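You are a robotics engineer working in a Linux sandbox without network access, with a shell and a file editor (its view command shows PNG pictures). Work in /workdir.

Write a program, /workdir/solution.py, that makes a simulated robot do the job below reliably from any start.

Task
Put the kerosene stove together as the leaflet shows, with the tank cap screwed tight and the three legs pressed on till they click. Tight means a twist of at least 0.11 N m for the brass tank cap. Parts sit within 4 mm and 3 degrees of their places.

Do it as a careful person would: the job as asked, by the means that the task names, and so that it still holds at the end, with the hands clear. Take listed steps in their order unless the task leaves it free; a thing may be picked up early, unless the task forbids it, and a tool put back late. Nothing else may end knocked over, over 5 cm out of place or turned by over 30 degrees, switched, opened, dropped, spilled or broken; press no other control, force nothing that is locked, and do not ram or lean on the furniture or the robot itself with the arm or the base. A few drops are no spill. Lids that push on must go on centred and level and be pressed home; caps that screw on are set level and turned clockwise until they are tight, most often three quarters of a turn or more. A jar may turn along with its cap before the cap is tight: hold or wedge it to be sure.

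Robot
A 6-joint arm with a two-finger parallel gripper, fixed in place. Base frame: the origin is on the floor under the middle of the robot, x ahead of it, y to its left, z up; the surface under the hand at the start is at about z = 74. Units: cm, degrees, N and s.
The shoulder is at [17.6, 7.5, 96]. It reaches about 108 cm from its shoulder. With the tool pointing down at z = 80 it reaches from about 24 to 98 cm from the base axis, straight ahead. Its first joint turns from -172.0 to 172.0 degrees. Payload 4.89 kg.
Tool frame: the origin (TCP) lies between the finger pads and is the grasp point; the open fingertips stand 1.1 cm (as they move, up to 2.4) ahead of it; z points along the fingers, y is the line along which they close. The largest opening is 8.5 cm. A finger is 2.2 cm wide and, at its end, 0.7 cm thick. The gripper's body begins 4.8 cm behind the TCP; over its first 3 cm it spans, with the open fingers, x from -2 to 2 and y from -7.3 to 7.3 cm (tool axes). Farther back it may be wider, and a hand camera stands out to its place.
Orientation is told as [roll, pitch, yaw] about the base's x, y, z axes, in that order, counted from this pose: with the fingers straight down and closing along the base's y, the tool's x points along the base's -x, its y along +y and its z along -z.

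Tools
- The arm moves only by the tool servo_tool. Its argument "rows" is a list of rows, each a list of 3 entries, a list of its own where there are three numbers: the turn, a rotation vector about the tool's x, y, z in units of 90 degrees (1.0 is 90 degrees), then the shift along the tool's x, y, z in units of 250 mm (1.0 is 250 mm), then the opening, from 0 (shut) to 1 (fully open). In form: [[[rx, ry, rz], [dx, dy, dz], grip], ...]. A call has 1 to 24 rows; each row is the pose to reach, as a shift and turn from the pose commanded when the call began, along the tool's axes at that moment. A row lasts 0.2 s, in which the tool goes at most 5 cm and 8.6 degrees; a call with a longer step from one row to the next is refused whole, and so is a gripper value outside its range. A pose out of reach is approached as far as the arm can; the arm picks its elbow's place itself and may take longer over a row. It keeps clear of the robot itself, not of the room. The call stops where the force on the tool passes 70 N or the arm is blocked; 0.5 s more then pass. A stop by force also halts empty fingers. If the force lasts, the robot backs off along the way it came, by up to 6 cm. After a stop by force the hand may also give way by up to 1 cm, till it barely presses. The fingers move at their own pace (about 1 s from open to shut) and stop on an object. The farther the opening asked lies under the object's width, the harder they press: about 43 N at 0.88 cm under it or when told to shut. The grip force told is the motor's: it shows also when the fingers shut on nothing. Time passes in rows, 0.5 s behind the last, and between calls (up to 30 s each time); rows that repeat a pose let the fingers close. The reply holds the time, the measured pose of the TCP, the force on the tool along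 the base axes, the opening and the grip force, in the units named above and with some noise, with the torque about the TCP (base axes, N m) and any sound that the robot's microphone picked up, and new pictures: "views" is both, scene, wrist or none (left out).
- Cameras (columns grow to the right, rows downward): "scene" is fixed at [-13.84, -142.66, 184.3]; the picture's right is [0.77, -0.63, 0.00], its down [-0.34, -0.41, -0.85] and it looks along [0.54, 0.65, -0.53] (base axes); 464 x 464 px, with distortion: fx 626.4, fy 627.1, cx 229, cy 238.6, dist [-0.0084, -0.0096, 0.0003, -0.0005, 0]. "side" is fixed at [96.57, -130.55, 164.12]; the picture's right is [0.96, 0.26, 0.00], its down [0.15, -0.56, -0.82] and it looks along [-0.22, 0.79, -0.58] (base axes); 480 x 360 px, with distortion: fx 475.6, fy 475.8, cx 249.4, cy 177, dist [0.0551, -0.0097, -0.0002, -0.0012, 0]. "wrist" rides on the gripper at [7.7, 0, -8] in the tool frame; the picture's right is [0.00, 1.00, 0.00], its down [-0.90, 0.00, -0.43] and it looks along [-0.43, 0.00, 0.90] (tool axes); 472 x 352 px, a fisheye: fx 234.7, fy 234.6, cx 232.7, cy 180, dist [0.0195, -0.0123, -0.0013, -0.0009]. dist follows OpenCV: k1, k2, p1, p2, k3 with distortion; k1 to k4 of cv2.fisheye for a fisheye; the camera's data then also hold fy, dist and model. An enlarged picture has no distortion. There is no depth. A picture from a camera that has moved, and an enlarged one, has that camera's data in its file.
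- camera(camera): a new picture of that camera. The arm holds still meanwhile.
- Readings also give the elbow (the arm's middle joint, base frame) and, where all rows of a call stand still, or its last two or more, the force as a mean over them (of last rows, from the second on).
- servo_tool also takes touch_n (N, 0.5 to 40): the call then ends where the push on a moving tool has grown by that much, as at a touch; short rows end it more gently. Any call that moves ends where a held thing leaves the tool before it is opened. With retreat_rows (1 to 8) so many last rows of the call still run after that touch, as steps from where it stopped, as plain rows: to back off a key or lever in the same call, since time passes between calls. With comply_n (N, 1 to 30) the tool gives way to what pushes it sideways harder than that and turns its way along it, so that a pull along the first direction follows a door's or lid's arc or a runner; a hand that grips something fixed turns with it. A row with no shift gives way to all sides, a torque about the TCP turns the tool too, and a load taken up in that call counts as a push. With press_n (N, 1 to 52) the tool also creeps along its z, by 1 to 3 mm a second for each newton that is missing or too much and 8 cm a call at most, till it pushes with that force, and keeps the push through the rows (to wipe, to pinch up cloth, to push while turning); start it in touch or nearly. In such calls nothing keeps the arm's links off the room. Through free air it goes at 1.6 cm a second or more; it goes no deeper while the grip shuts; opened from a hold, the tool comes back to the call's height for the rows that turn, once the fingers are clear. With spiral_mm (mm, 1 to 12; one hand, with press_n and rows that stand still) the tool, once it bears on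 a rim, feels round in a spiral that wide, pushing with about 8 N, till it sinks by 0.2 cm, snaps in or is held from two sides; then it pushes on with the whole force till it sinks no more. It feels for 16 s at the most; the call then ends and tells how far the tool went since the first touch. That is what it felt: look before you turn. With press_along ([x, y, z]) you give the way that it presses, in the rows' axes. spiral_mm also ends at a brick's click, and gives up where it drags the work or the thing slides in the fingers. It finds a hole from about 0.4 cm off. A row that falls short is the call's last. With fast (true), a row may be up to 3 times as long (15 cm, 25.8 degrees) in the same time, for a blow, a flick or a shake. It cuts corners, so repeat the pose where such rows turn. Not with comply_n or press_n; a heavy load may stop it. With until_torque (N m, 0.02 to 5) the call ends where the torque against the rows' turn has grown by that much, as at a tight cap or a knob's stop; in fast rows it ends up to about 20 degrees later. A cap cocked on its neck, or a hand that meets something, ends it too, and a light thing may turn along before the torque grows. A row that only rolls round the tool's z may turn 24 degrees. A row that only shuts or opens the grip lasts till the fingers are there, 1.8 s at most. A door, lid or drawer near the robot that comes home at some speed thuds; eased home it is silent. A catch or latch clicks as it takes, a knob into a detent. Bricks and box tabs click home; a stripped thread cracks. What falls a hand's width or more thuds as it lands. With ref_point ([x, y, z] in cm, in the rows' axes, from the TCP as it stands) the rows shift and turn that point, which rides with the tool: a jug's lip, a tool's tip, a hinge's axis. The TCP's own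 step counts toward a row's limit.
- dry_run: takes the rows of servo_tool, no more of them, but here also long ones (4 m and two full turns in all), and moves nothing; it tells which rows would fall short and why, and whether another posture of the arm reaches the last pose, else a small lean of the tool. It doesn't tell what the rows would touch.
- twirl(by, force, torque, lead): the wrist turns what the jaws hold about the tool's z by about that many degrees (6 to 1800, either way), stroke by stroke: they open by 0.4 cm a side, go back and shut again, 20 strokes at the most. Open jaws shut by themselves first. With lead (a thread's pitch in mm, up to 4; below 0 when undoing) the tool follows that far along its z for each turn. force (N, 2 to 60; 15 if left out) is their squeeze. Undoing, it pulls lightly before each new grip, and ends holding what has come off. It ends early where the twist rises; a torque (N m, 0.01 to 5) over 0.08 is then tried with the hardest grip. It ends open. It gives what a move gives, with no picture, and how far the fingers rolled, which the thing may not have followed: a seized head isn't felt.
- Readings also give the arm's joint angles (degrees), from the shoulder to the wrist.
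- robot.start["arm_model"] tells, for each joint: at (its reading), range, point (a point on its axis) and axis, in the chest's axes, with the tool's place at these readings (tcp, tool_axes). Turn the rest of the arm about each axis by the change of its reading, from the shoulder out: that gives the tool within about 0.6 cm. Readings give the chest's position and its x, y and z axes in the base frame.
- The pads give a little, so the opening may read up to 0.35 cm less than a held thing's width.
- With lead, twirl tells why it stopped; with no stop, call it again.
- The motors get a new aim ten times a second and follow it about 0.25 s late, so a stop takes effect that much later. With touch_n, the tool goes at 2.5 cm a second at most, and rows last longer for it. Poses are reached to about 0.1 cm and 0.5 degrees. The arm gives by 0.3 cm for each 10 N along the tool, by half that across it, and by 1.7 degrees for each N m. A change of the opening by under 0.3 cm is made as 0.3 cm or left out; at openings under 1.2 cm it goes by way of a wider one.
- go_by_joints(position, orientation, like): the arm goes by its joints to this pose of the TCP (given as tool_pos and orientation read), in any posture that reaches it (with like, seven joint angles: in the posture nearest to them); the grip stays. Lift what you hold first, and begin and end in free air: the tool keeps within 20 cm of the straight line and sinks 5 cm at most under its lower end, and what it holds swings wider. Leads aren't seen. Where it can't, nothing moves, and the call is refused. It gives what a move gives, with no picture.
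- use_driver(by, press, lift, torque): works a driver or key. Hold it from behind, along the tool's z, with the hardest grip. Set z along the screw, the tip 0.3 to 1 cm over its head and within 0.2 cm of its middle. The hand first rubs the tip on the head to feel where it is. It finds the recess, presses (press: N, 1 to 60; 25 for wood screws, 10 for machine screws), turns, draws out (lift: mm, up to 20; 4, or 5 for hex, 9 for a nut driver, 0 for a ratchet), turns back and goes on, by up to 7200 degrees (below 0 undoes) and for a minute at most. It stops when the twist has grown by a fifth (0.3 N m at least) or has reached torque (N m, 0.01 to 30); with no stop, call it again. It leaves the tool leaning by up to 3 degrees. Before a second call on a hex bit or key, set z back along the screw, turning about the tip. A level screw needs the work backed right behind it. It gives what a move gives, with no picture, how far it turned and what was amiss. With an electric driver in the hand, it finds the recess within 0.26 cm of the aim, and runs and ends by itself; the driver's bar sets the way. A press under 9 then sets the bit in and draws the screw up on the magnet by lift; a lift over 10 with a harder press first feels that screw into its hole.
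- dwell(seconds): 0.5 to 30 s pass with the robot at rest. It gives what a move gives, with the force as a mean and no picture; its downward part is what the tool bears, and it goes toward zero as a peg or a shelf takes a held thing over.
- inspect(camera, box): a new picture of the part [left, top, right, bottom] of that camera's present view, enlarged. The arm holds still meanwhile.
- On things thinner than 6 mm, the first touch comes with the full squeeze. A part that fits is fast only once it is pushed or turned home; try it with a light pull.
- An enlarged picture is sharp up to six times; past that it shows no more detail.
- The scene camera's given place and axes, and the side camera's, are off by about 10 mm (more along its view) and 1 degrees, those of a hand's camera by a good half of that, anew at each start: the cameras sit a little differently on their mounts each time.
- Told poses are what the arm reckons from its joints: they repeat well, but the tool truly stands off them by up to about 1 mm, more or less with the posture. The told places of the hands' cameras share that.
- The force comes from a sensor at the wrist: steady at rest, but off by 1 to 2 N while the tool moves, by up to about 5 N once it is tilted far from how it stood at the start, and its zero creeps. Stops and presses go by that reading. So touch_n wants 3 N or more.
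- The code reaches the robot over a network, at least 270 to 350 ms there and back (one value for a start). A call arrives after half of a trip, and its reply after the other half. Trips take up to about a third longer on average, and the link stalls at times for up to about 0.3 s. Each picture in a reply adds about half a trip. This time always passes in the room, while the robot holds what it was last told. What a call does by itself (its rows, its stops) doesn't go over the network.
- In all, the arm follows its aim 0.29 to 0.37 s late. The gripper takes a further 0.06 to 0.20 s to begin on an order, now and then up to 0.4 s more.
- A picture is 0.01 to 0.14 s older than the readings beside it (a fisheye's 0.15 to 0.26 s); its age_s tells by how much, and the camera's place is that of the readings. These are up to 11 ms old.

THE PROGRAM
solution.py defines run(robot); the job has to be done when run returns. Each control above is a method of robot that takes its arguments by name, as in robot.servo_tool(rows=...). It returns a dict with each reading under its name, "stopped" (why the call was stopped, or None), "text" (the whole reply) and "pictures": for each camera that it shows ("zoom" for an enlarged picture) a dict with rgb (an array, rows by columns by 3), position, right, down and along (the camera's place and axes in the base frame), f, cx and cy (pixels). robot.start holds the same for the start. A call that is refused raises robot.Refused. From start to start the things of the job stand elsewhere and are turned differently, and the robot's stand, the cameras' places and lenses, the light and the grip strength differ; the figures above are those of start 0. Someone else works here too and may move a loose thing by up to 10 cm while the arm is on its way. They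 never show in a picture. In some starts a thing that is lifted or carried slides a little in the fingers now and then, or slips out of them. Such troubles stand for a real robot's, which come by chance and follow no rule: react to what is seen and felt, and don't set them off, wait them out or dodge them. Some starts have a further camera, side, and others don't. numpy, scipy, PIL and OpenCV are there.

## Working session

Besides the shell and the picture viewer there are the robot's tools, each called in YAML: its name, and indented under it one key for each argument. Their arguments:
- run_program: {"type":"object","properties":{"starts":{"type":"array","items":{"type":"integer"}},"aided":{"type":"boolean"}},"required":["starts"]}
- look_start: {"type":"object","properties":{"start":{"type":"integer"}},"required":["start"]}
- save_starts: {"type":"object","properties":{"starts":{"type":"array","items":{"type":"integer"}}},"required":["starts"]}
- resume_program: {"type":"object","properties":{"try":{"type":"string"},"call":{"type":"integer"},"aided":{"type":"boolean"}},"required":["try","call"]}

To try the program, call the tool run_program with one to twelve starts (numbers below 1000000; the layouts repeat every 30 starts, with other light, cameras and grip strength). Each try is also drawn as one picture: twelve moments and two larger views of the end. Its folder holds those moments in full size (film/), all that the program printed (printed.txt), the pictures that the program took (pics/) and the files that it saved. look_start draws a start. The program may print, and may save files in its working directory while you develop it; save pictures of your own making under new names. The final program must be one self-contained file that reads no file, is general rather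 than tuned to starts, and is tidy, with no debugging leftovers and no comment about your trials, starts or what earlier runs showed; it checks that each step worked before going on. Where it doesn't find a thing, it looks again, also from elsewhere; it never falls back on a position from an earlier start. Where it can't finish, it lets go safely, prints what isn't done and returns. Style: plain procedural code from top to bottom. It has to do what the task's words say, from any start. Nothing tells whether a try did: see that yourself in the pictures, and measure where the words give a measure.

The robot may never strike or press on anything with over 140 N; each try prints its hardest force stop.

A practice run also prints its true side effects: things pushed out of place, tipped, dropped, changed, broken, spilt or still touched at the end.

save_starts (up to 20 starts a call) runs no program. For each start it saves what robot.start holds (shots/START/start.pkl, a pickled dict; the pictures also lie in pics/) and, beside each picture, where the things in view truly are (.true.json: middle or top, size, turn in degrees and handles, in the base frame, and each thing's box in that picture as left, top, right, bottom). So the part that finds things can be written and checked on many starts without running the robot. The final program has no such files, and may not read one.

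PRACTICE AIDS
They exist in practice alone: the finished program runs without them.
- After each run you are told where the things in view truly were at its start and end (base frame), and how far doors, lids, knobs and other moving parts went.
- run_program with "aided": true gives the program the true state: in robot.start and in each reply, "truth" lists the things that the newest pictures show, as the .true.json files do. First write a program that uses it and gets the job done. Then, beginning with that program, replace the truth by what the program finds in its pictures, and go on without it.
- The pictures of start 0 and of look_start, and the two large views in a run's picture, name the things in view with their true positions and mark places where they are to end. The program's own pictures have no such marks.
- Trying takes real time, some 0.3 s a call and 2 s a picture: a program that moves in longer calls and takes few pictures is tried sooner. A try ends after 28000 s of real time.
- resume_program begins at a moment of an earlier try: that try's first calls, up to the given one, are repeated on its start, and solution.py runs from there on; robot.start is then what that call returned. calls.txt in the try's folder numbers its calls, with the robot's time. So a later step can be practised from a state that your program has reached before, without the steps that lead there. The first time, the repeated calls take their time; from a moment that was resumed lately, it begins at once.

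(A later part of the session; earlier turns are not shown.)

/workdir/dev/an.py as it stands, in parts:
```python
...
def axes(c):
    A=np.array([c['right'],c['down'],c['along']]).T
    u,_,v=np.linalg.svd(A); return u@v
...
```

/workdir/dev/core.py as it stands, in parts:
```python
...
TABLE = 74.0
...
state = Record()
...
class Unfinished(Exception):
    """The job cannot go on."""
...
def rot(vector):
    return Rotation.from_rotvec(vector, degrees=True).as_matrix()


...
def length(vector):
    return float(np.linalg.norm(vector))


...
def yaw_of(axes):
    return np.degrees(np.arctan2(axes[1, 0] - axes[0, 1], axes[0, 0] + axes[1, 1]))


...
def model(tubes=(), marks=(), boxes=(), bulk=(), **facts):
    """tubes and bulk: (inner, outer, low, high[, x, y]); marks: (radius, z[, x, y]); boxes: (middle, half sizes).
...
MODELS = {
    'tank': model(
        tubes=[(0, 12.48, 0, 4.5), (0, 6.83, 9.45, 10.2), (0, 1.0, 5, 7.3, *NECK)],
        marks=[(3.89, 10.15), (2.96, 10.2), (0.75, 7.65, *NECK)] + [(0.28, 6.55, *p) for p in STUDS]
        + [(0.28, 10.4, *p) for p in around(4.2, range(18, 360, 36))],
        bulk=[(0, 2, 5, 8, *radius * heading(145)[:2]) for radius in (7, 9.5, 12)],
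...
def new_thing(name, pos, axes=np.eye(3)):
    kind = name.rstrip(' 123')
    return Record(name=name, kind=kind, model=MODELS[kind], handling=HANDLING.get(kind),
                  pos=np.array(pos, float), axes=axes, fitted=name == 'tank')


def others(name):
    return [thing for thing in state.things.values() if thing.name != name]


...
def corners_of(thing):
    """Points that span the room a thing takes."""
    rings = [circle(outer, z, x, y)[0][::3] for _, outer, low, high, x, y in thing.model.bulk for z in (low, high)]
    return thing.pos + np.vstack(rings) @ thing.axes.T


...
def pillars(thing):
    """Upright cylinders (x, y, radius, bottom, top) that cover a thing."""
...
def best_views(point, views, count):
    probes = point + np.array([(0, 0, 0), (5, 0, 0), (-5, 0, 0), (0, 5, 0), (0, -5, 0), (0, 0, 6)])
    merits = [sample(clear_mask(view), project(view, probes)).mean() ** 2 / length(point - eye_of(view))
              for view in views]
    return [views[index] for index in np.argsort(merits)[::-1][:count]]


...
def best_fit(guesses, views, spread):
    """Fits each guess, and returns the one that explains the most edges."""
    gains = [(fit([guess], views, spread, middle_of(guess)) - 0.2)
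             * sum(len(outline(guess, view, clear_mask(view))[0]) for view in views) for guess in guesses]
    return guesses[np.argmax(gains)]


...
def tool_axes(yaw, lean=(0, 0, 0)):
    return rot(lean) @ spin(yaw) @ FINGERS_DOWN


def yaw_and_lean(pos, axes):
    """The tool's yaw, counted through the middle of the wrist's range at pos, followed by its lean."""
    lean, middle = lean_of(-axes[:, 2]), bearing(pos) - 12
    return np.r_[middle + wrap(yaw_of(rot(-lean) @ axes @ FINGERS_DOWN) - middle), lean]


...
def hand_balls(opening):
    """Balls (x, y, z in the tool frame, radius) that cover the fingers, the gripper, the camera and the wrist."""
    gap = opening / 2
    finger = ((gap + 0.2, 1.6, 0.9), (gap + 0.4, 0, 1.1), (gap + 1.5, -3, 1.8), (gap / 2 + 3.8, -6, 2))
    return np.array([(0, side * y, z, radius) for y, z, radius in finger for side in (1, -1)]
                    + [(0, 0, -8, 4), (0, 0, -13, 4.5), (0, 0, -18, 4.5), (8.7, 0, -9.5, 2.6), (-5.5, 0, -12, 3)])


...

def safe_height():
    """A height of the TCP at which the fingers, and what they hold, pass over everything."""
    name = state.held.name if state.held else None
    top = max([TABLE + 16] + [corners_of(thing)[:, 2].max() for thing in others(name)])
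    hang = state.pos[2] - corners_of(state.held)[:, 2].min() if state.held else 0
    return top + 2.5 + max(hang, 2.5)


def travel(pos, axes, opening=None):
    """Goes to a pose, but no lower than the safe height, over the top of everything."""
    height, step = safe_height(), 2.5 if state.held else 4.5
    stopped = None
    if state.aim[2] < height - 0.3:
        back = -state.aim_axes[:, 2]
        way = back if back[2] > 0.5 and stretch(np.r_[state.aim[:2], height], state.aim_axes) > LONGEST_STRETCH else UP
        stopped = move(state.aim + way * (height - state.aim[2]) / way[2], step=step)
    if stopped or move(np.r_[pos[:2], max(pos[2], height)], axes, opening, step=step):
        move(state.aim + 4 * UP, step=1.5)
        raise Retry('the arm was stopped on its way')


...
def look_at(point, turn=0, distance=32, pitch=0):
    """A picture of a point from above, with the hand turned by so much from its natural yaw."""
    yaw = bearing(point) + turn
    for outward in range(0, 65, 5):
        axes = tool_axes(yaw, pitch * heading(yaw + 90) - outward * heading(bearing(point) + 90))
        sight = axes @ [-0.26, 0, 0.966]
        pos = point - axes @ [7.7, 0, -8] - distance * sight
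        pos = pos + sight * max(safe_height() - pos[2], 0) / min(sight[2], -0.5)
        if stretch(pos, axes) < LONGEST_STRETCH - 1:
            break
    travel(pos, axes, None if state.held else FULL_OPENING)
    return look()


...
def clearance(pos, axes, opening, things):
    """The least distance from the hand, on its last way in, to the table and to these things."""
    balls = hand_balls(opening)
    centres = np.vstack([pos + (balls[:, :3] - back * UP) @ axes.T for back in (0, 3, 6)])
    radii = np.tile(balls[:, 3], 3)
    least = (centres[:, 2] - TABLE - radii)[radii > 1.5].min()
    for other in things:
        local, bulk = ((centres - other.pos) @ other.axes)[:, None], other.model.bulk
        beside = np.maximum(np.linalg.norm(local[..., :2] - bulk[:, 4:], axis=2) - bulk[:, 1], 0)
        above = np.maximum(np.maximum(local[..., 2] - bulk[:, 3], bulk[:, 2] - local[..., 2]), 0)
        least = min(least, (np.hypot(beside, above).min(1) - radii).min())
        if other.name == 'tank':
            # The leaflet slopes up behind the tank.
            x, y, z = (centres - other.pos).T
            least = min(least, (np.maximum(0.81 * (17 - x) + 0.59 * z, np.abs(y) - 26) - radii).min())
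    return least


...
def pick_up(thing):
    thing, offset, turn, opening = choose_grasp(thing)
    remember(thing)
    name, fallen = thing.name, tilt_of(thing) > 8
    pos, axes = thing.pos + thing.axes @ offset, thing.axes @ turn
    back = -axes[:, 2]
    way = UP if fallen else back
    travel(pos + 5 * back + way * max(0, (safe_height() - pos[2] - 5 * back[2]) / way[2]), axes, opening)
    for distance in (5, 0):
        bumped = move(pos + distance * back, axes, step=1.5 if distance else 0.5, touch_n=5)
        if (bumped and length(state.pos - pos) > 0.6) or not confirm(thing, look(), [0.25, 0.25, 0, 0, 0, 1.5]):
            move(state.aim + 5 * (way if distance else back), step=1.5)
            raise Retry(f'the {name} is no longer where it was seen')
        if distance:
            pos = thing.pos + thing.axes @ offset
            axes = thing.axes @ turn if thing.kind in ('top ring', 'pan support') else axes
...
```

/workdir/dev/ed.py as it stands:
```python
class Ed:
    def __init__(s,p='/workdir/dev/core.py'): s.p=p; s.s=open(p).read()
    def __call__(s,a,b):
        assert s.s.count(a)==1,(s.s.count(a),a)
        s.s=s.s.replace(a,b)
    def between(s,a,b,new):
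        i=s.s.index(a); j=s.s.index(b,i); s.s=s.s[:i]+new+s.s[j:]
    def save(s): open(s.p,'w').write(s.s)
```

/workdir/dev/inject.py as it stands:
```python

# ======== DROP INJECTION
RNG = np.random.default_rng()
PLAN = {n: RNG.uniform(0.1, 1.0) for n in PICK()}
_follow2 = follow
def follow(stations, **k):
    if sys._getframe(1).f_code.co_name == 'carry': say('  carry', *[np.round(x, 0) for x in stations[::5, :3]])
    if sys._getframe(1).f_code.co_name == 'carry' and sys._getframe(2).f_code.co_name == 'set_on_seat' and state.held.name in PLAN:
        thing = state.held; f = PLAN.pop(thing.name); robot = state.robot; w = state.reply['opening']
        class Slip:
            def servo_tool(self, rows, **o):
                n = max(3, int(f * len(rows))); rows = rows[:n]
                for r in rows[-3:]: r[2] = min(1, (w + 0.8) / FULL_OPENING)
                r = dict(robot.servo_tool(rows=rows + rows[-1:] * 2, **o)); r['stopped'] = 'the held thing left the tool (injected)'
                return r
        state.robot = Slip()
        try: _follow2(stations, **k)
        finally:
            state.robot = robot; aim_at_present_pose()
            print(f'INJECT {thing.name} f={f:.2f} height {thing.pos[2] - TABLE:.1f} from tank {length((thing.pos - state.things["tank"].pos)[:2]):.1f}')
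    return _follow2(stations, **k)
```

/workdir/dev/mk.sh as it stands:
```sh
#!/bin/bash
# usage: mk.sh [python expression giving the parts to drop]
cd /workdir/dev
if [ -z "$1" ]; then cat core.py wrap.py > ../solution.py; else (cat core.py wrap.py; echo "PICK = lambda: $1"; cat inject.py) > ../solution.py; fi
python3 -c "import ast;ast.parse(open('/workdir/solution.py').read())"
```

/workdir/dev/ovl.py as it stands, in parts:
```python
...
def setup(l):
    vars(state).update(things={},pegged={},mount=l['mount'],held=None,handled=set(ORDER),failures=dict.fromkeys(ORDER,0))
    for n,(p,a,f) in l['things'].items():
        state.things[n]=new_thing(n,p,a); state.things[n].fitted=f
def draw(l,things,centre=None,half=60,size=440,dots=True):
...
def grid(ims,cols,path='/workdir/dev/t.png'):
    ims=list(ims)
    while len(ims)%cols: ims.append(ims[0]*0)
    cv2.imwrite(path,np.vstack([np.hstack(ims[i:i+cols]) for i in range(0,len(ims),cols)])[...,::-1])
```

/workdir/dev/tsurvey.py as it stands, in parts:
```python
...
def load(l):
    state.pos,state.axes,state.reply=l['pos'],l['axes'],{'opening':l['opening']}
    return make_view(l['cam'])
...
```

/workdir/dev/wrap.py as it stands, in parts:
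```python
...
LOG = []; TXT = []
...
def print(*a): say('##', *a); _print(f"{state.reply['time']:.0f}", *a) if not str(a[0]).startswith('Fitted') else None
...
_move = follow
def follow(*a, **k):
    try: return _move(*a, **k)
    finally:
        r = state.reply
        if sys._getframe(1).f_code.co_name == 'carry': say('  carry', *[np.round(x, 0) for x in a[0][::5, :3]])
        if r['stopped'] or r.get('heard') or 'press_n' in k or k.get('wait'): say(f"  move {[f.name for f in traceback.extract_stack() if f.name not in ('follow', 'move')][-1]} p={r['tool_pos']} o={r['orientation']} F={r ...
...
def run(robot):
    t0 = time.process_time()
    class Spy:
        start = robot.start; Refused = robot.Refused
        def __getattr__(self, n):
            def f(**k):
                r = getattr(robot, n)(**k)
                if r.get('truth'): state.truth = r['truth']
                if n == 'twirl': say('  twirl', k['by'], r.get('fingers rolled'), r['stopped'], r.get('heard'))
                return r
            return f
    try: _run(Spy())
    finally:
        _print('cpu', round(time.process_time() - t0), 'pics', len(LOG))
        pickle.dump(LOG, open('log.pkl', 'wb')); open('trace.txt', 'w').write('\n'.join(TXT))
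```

View /workdir/dev/t.png

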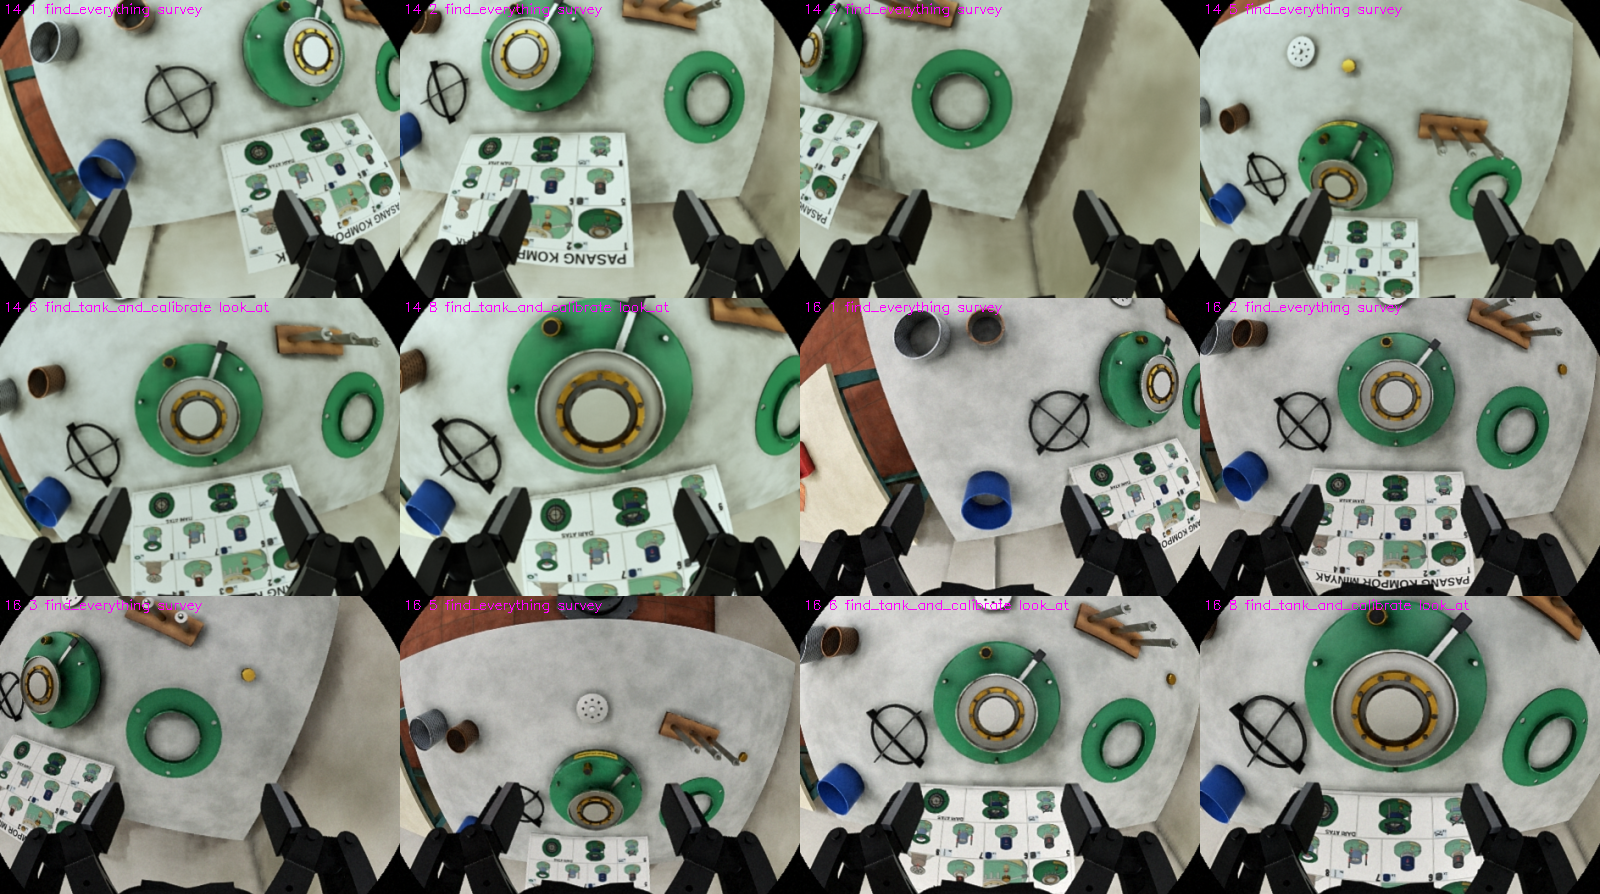

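```bash
cd /workdir/dev && cat > e1.py <<'EOF'
from ed import Ed
e=Ed()
e("""        period=90, colour='black', skin=[(7.6, 0.4)], rims=[(7.95, 0.5), (7.26, 0)]),
""","""        period=90, colour='black', skin=[(7.6, 0.4)], rims=[(7.95, 0.5), (7.26, 0)]),
    'leaflet': model(
        boxes=[([0, 0, 16.2], [0.1, 21, 16.2])],
        bulk=[(0, 1.5, z, z + 5.4, 0, y) for z in np.arange(6) * 5.4 for y in np.arange(-19.5, 20, 3)]),
""")
e("""def remember(thing):
""",'''def find_leaflet(views):
    """The best match for the leaflet, which leans back behind the tank, or None."""
    tank = state.things['tank']
    near = best_views(tank.pos + (24, 0, 6), views, 3)
    guesses = [new_thing('leaflet', tank.pos + (x, y, 0), rot([0, 35.5, 0]))
               for x in range(12, 29, 4) for y in range(-16, 17, 4)]
    leaflet = best_fit(guesses, near, [1.5, 1.5, 0, 0, 0, 1.5])
    return leaflet if fit([leaflet], near, [0.5, 0.5, 0, 0, 0, 1]) > 0.3 else None


def remember(thing):
''')
e.save()
EOF
cp core.py core_final1_bak.py; python3 e1.py
cat > tleaf.py <<'EOF'
exec(open('/workdir/dev/ovl.py').read())
import time,glob
TRUE={0:[104.9,-5],1:[100.6,-2.5],2:[106.1,-14.6],3:[106,-1.5],4:[101.3,-11.1],5:[105,0],6:[94.9,-5],7:[95.8,-8.9],8:[101,-5],9:[101,-9.6],10:[100.7,7.7],11:[101.3,-10.7],12:[95.6,5.8],13:[100.4,-19.5],14:[95,-6.3],15:[104.9,0],16:[99.9,-5],17:[100.3,3.6],18:[95.7,-12.1],19:[96.4,-10.3],20:[101.2,-1.5],21:[100.3,3.9],22:[101.1,-4.9],23:[99.8,-3.6],24:[94.9,-15],25:[95,0.7],26:[106,-2.7],27:[100.5,-2.8],28:[100.6,-9.9],29:[95.7,-5.4]}
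_fit=fit; ALL=[]
def fit(things,views,spread,*a,**k):
    s=_fit(things,views,spread,*a,**k); ALL.append((s,things[0].pos.copy())); return s
for r in args:
    L=pickle.load(open(r+'/log.pkl','rb')); setup(L[12]); state.handled=set()
    views=[load(x) for x in L[:6]]; ALL.clear(); t0=time.time()
    t=find_leaflet(views); k=int(r.split('start')[1])
    s,p=ALL[-1]; rival=max([a for a,q in ALL if length(q-p)>2.5] or [0])
    mid=t.pos+16.2*t.axes[:,2] if t else p
    print(k,k%30,f's={s:.2f} rival={rival:.2f} hits={sum(length(q-p)<1 for a,q in ALL)-1} err',mid[:2]-TRUE[k%30],f'yaw {yaw_of(t.axes) if t else 0:.1f} t={time.time()-t0:.1f}',flush=True)
EOF
(python3 tleaf.py ../runs/035_* ../runs/039_start12[6-8] > a.txt &  python3 tleaf.py ../runs/038_* ../runs/039_start129 ../runs/039_start13? > b.txt; wait) 2>&1 | tail -5; cat a.txt b.txt; ls ../runs/039_start126
```

```text
Traceback (most recent call last):
  File "/workdir/dev/tleaf.py", line 8, in <module>
    L=pickle.load(open(r+'/log.pkl','rb')); setup(L[12]); state.handled=set()
                  ~~~~^^^^^^^^^^^^^^^^^^^
FileNotFoundError: [Errno 2] No such file or directory: '../runs/039_start126/log.pkl'
102 12 s=0.44 rival=0.41 hits=2 err [-0.17 -0.19] yaw -1.3 t=21.5
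103 13 s=0.49 rival=0.34 hits=4 err [ 0.1  -0.01] yaw 0.4 t=23.4
104 14 s=0.41 rival=0.39 hits=5 err [-0.1  -1.01] yaw -0.1 t=21.4
105 15 s=0.58 rival=0.42 hits=5 err [-0.03  0.44] yaw 0.1 t=27.2
106 16 s=0.57 rival=0.53 hits=5 err [ 0.   -0.54] yaw -0.0 t=26.2
107 17 s=0.46 rival=0.38 hits=4 err [0.03 0.77] yaw -0.1 t=30.1
108 18 s=0.49 rival=0.33 hits=4 err [0.15 0.11] yaw 0.7 t=19.8
109 19 s=0.47 rival=0.40 hits=5 err [-0.04  0.42] yaw -0.2 t=12.2
110 20 s=0.57 rival=0.47 hits=5 err [0.15 0.28] yaw -0.3 t=20.1
111 21 s=0.58 rival=0.55 hits=5 err [0.05 0.75] yaw -0.3 t=28.0
112 22 s=0.56 rival=0.37 hits=6 err [-0.03 -0.49] yaw -0.9 t=23.1
113 23 s=0.53 rival=0.39 hits=7 err [ 0.17 -0.51] yaw -0.2 t=23.4
114 24 s=0.48 rival=0.31 hits=6 err [-0.12  0.22] yaw 0.2 t=23.4
115 25 s=0.48 rival=0.33 hits=4 err [-0.08  0.79] yaw 0.2 t=24.3
116 26 s=0.68 rival=0.53 hits=5 err [-0.02  1.17] yaw -0.9 t=20.9
117 27 s=0.57 rival=0.49 hits=6 err [-0.09 -0.41] yaw 1.7 t=26.5
118 28 s=0.43 rival=0.37 hits=7 err [-0.    0.38] yaw 0.1 t=27.9
119 29 s=0.50 rival=0.44 hits=4 err [ 0.03 -0.53] yaw -0.4 t=28.9
120 0 s=0.61 rival=0.55 hits=7 err [-0.05  0.68] yaw 0.2 t=18.3
121 1 s=0.58 rival=0.45 hits=5 err [-0.02  0.12] yaw -0.7 t=11.7
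122 2 s=0.62 rival=0.43 hits=7 err [ 0.18 -0.01] yaw -1.3 t=18.0
123 3 s=0.69 rival=0.57 hits=3 err [0.03 1.51] yaw 1.6 t=24.6
124 4 s=0.49 rival=0.38 hits=5 err [0.11 0.44] yaw -0.9 t=26.1
125 5 s=0.65 rival=0.58 hits=5 err [0.78 1.62] yaw -0.6 t=24.7
calls.txt
film
film.png
pics
printed.txt
solution.py
```

```bash
cd /workdir/dev && cat > o2.py <<'EOF'
exec(open('/workdir/dev/ovl.py').read())
TRUE={3:[106,-1.5],12:[95.6,5.8],14:[95,-6.3],21:[100.3,3.9]}
ims=[]
for r in ('035_start102','035_start104','035_start111','038_start123'):
  L=pickle.load(open(f'/workdir/runs/{r}/log.pkl','rb')); k=int(r.split('start')[1])%30
  for i in (1,2,3,6):
    setup(L[12])
    ax=rot([0,35.5,0]); t=new_thing('leaflet',np.r_[TRUE[k],87.3]-16.2*ax[:,2],ax)
    ims.append(draw(L[i],[t],None,110,472,dots=True)[60:-60])
grid(ims,4)
EOF
python3 o2.py; grep -h leaflet -A12 ../shots/3/pics/*scene*.true.json | head -40;  ls ../shots/3/pics
```

```text
000_scene.json
000_scene.png
000_scene.true.json
000_side.json
000_side.png
000_side.true.json
000_wrist.json
000_wrist.png
000_wrist.true.json
```

View /workdir/dev/t.png

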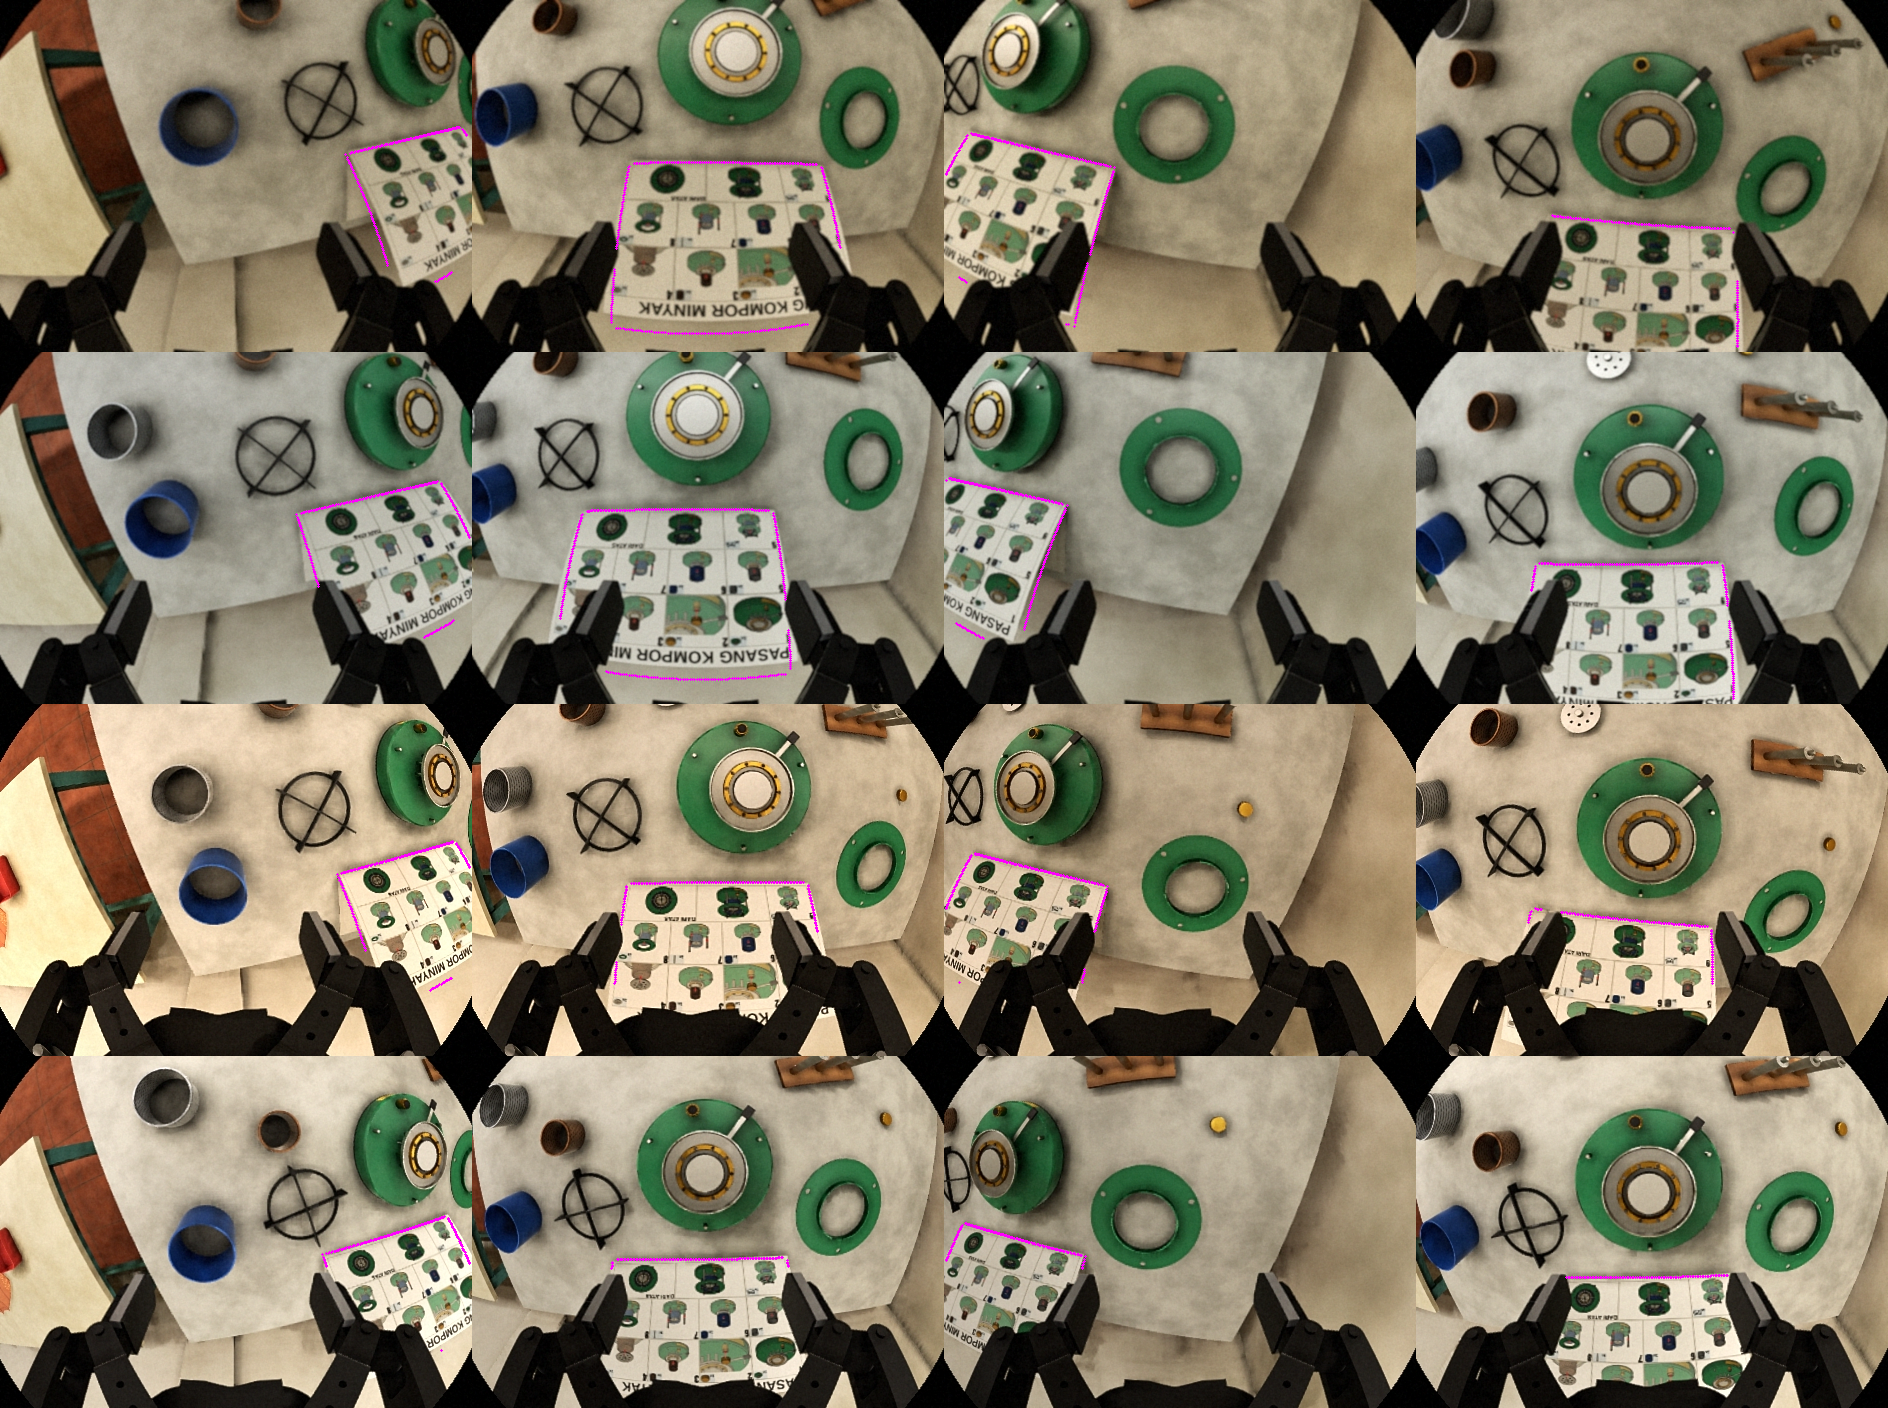

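```bash
cd /workdir/dev && cat > tleaf2.py <<'EOF'
exec(open('/workdir/dev/ovl.py').read())
TRUE={12:[95.6,5.8],14:[95,-6.3],18:[95.7,-12.1],24:[94.9,-15],25:[95,0.7],29:[95.7,-5.4]}
D=[]
for r in ('035_start102','035_start104','035_start108','038_start114','038_start115','038_start119'):
  L=pickle.load(open(f'/workdir/runs/{r}/log.pkl','rb')); k=int(r.split('start')[1])%30
  setup(L[12]); D.append((k,L[12],[load(L[i]) for i in (1,2,3)]))
for slope in (26,30,33,36,39):
  for ln in (28,29.7,31,32.4):
    MODELS['leaflet']=model(boxes=[([0,0,ln/2],[0.1,21,ln/2])],bulk=[(0,1,0,1)])
    out=[]
    for k,l,views in D:
        setup(l); state.things={}
        t=new_thing('leaflet',[TRUE[k][0]-9.45,TRUE[k][1],74.1],rot([0,slope,0]))
        out.append(fit([t],views,[0.3,0.3,0,0,0,1]))
    print(slope,ln,np.round(out,2),round(np.mean(out),3),flush=True)
EOF
python3 tleaf2.py
```

```text
26 28 [0.57 0.56 0.6  0.58 0.6  0.62] 0.588
26 29.7 [0.57 0.56 0.61 0.58 0.62 0.63] 0.596
26 31 [0.52 0.5  0.56 0.54 0.55 0.58] 0.545
26 32.4 [0.52 0.51 0.56 0.54 0.56 0.59] 0.547
30 28 [0.59 0.58 0.64 0.63 0.6  0.61] 0.607
30 29.7 [0.62 0.6  0.65 0.64 0.64 0.64] 0.631
30 31 [0.57 0.54 0.61 0.6  0.58 0.59] 0.582
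30 32.4 [0.57 0.54 0.61 0.6  0.58 0.59] 0.585
33 28 [0.49 0.49 0.52 0.52 0.53 0.54] 0.515
33 29.7 [0.51 0.51 0.53 0.52 0.57 0.58] 0.538
33 31 [0.47 0.46 0.49 0.48 0.51 0.51] 0.485
33 32.4 [0.47 0.46 0.49 0.48 0.51 0.52] 0.485
36 28 [0.48 0.47 0.49 0.48 0.5  0.54] 0.494
36 29.7 [0.5  0.47 0.5  0.48 0.54 0.55] 0.507
36 31 [0.45 0.42 0.46 0.44 0.46 0.5 ] 0.458
36 32.4 [0.44 0.42 0.45 0.43 0.47 0.5 ] 0.453
39 28 [0.46 0.46 0.48 0.46 0.49 0.53] 0.481
39 29.7 [0.46 0.44 0.46 0.45 0.5  0.5 ] 0.467
39 31 [0.46 0.45 0.5  0.45 0.5  0.54] 0.483
39 32.4 [0.42 0.4  0.44 0.42 0.45 0.48] 0.435
```

```bash
cd /workdir/dev && cat > e2.py <<'EOF'
from ed import Ed
e=Ed()
e("""        boxes=[([0, 0, 16.2], [0.1, 21, 16.2])],
        bulk=[(0, 1.5, z, z + 5.4, 0, y) for z in np.arange(6) * 5.4 for y in np.arange(-19.5, 20, 3)]),
""","""        boxes=[([0, 0, 14.95], [0.1, 21, 14.85])],
        bulk=[(0, 1.6, z, z + 5, 0, y) for z in range(0, 30, 5) for y in range(-21, 22, 3)]),
""")
e("rot([0, 35.5, 0])","rot([0, 28, 0])")
e("""               for x in range(12, 29, 4) for y in range(-16, 17, 4)]""","""               for x in range(15, 26, 5) for y in range(-15, 16, 5)]""")
e.save()
EOF
python3 e2.py; sed -i 's/mid=t.pos+16.2\*t.axes\[:,2\] if t else p/mid=p+[9.45,0,0]/' tleaf.py
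(python3 tleaf.py ../runs/035_*  > a.txt &  python3 tleaf.py ../runs/038_* > b.txt; wait) 2>&1 | tail -5; cat a.txt b.txt; ls -d ../runs/0[012]* | tr '\n' ' ' | sed 's#../runs/##g' | cut -c1-2500
```

```text
102 12 s=0.63 rival=0.47 hits=2 err [-0.19  0.25] yaw -1.2 t=9.2
103 13 s=0.71 rival=0.38 hits=4 err [ 0.08 -0.04] yaw 0.4 t=8.4
104 14 s=0.64 rival=0.44 hits=3 err [-0.13  0.12] yaw 0.0 t=8.4
105 15 s=0.72 rival=0.57 hits=4 err [-0.11  0.01] yaw 0.0 t=6.3
106 16 s=0.71 rival=0.55 hits=4 err [-0.04 -0.06] yaw -0.0 t=6.0
107 17 s=0.67 rival=0.50 hits=3 err [-0.04 -0.03] yaw -0.2 t=14.0
108 18 s=0.67 rival=0.40 hits=4 err [ 0.13 -0.26] yaw 0.7 t=6.1
109 19 s=0.67 rival=0.47 hits=3 err [-0.07  0.07] yaw -0.3 t=6.1
110 20 s=0.69 rival=0.50 hits=4 err [0.08 0.05] yaw -0.2 t=11.9
111 21 s=0.74 rival=0.58 hits=4 err [-0.01  0.11] yaw -0.3 t=5.3
112 22 s=0.72 rival=0.55 hits=2 err [-0.09  0.14] yaw -0.8 t=13.1
113 23 s=0.67 rival=0.50 hits=5 err [0.1  0.05] yaw -0.1 t=8.7
114 24 s=0.66 rival=0.37 hits=5 err [-0.13  0.02] yaw 0.1 t=9.0
115 25 s=0.67 rival=0.47 hits=3 err [-0.11  0.02] yaw 0.1 t=8.5
116 26 s=0.75 rival=0.43 hits=4 err [-0.1   0.15] yaw -1.0 t=7.7
117 27 s=0.69 rival=0.44 hits=4 err [-0.15 -0.27] yaw 1.8 t=6.1
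118 28 s=0.62 rival=0.44 hits=3 err [-0.04  0.02] yaw -0.0 t=6.2
119 29 s=0.67 rival=0.49 hits=2 err [-0.02  0.1 ] yaw -0.4 t=11.9
120 0 s=0.68 rival=0.54 hits=4 err [-0.12 -0.01] yaw -0.0 t=7.7
121 1 s=0.70 rival=0.43 hits=4 err [-0.06  0.27] yaw -0.7 t=5.8
122 2 s=0.77 rival=0.45 hits=6 err [0.13 0.19] yaw -1.4 t=7.2
123 3 s=0.77 rival=0.53 hits=3 err [ 0.   -0.17] yaw 1.7 t=9.5
124 4 s=0.71 rival=0.45 hits=4 err [0.06 0.23] yaw -1.0 t=11.1
125 5 s=0.76 rival=0.59 hits=4 err [0.69 0.04] yaw -0.6 t=11.8
003_start25 004_start25 005_start25 006_start25 007_start25 008_start25 009_start25 010_start25 011_start25 012_start25 013_start25 014_start25 015_start25 016_start2 017_start0 017_start2 018_start0 018_start1 018_start12 018_start19 018_start3 018_start5 018_start8 018_start9 019_start0 019_start19 019_start3 019_start8 020_start0 020_start19 020_start3 020_start8 021_start0 021_start19 021_start3 021_start8 022_start1 022_start10 022_start2 022_start4 022_start5 022_start6 022_start7 022_start9 023_start11 023_start12 023_start13 023_start14 023_start15 023_start16 023_start17 023_start18 023_start20 023_start21 024_start33 024_start37 024_start39 024_start41 024_start42 024_start44 024_start46 024_start52 024_start53 024_start55 025_start44 025_start55 026_start0 026_start1 026_start2 027_start60 027_start61 027_start62 027_start63 027_start64 027_start65 027_start66 027_start67 027_start68 027_start69 027_start70 027_start71 028_start3 028_start4 028_start5 028_start6 028_start7 028_start8 029_start10 029_start11 029_start12 
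```

```bash
cd /workdir/dev && cat > e3.py <<'EOF'
from ed import Ed
e=Ed()
e("[0.5, 0.5, 0, 0, 0, 1]) > 0.3 else None","[0.5, 0.5, 0, 0, 0, 1]) > 0.45 else None")
e("""                    remember(thing)
        missing = [name for name in ['tank', *names] if name not in state.things]
        if not missing:
            state.homes = [state.things[name].pos for name in names]
            return
    raise Unfinished('not found: ' + ', '.join(missing))
""","""                    remember(thing)
            if 'leaflet' not in state.things and (leaflet := find_leaflet(views)):
                remember(leaflet)
        missing = [name for name in ['tank', *names] if name not in state.things]
        if not missing and 'leaflet' in state.things:
            break
    if missing:
        raise Unfinished('not found: ' + ', '.join(missing))
    state.homes = [state.things[name].pos for name in names]
""")
e("""        if other.name == 'tank':
            # The leaflet slopes up behind the tank.
            x, y, z = (centres - other.pos).T
            least = min(least, (np.maximum(0.81 * (17 - x) + 0.59 * z, np.abs(y) - 26) - radii).min())
""","")
e('''def safe_height():
    """A height of the TCP at which the fingers, and what they hold, pass over everything."""
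    name = state.held.name if state.held else None
    top = max([TABLE + 16] + [corners_of(thing)[:, 2].max() for thing in others(name)])
''','''def height_to_pass(thing, goal):
    """The height of a thing's top. The tall leaflet counts only as far as the way to goal comes near it."""
    if thing.name != 'leaflet':
        return corners_of(thing)[:, 2].max()
    steps = pillars(thing)
    gaps = np.linalg.norm(np.linspace(state.aim, goal)[:, None, :2] - steps[:, :2], axis=2) - steps[:, 2]
    return (steps[:, 4] - 1.5 * np.maximum(gaps - 6, 0)).max()


def safe_height(goal):
    """A height of the TCP at which the fingers, and what they hold, pass over everything on the way to goal."""
    name = state.held.name if state.held else None
    top = max([TABLE + 16] + [height_to_pass(thing, goal) for thing in others(name)])
''')
e("height, step = safe_height(), 2.5","height, step = safe_height(pos), 2.5")
e("max(safe_height() - pos[2], 0)","max(safe_height(pos) - pos[2], 0)")
e("(safe_height() - pos[2] - 5 * back[2])","(safe_height(pos) - pos[2] - 5 * back[2])")
e.save()
w=open('wrap.py').read()
w=w.replace("""def follow(*a, **k):
    try:""","""GAP = [99, '']
def leaflet_gap(stations):
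    if 'leaflet' not in state.things: return
    lf = state.things['leaflet']; S = np.vstack([np.r_[state.aim, yaw_and_lean(state.aim, state.aim_axes)], stations])
    for a, b in zip(S, S[1:]):
        for s in np.linspace(a, b, 2 + int(length((b - a)[:4]) / 4)):
            ax = tool_axes(s[3], s[4:]); B = hand_balls(state.reply['opening']); P, R = s[:3] + B[:, :3] @ ax.T, B[:, 3]
            if state.held:
                C = corners_of(Record(model=state.held.model, pos=s[:3] + ax @ state.in_hand[0], axes=ax @ state.in_hand[1])); P, R = np.vstack([P, C]), np.r_[R, np.zeros(len(C))]
            q = (P - lf.pos) @ lf.axes - [0, 0, 15]
            g = (np.linalg.norm(np.maximum(np.abs(q) - [0.2, 21, 15], 0), axis=1) - R).min()
            if g < GAP[0]: GAP[:] = round(g, 1), f"{state.reply['time']:.0f} {state.held and state.held.name}"
def follow(*a, **k):
    leaflet_gap(a[0])
    try:""").replace("'pics', len(LOG))","'pics', len(LOG), 'leaflet gap', *GAP)")
open('wrap.py','w').write(w)
EOF
python3 e3.py; grep -n "safe_height" core.py; awk 'length>122' core.py; ./mk.sh
```

```text
818:def safe_height(goal):
828:    height, step = safe_height(pos), 2.5 if state.held else 4.5
857:        pos = pos + sight * max(safe_height(pos) - pos[2], 0) / min(sight[2], -0.5)
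1167:    travel(pos + 5 * back + way * max(0, (safe_height(pos) - pos[2] - 5 * back[2]) / way[2]), axes, opening)
```

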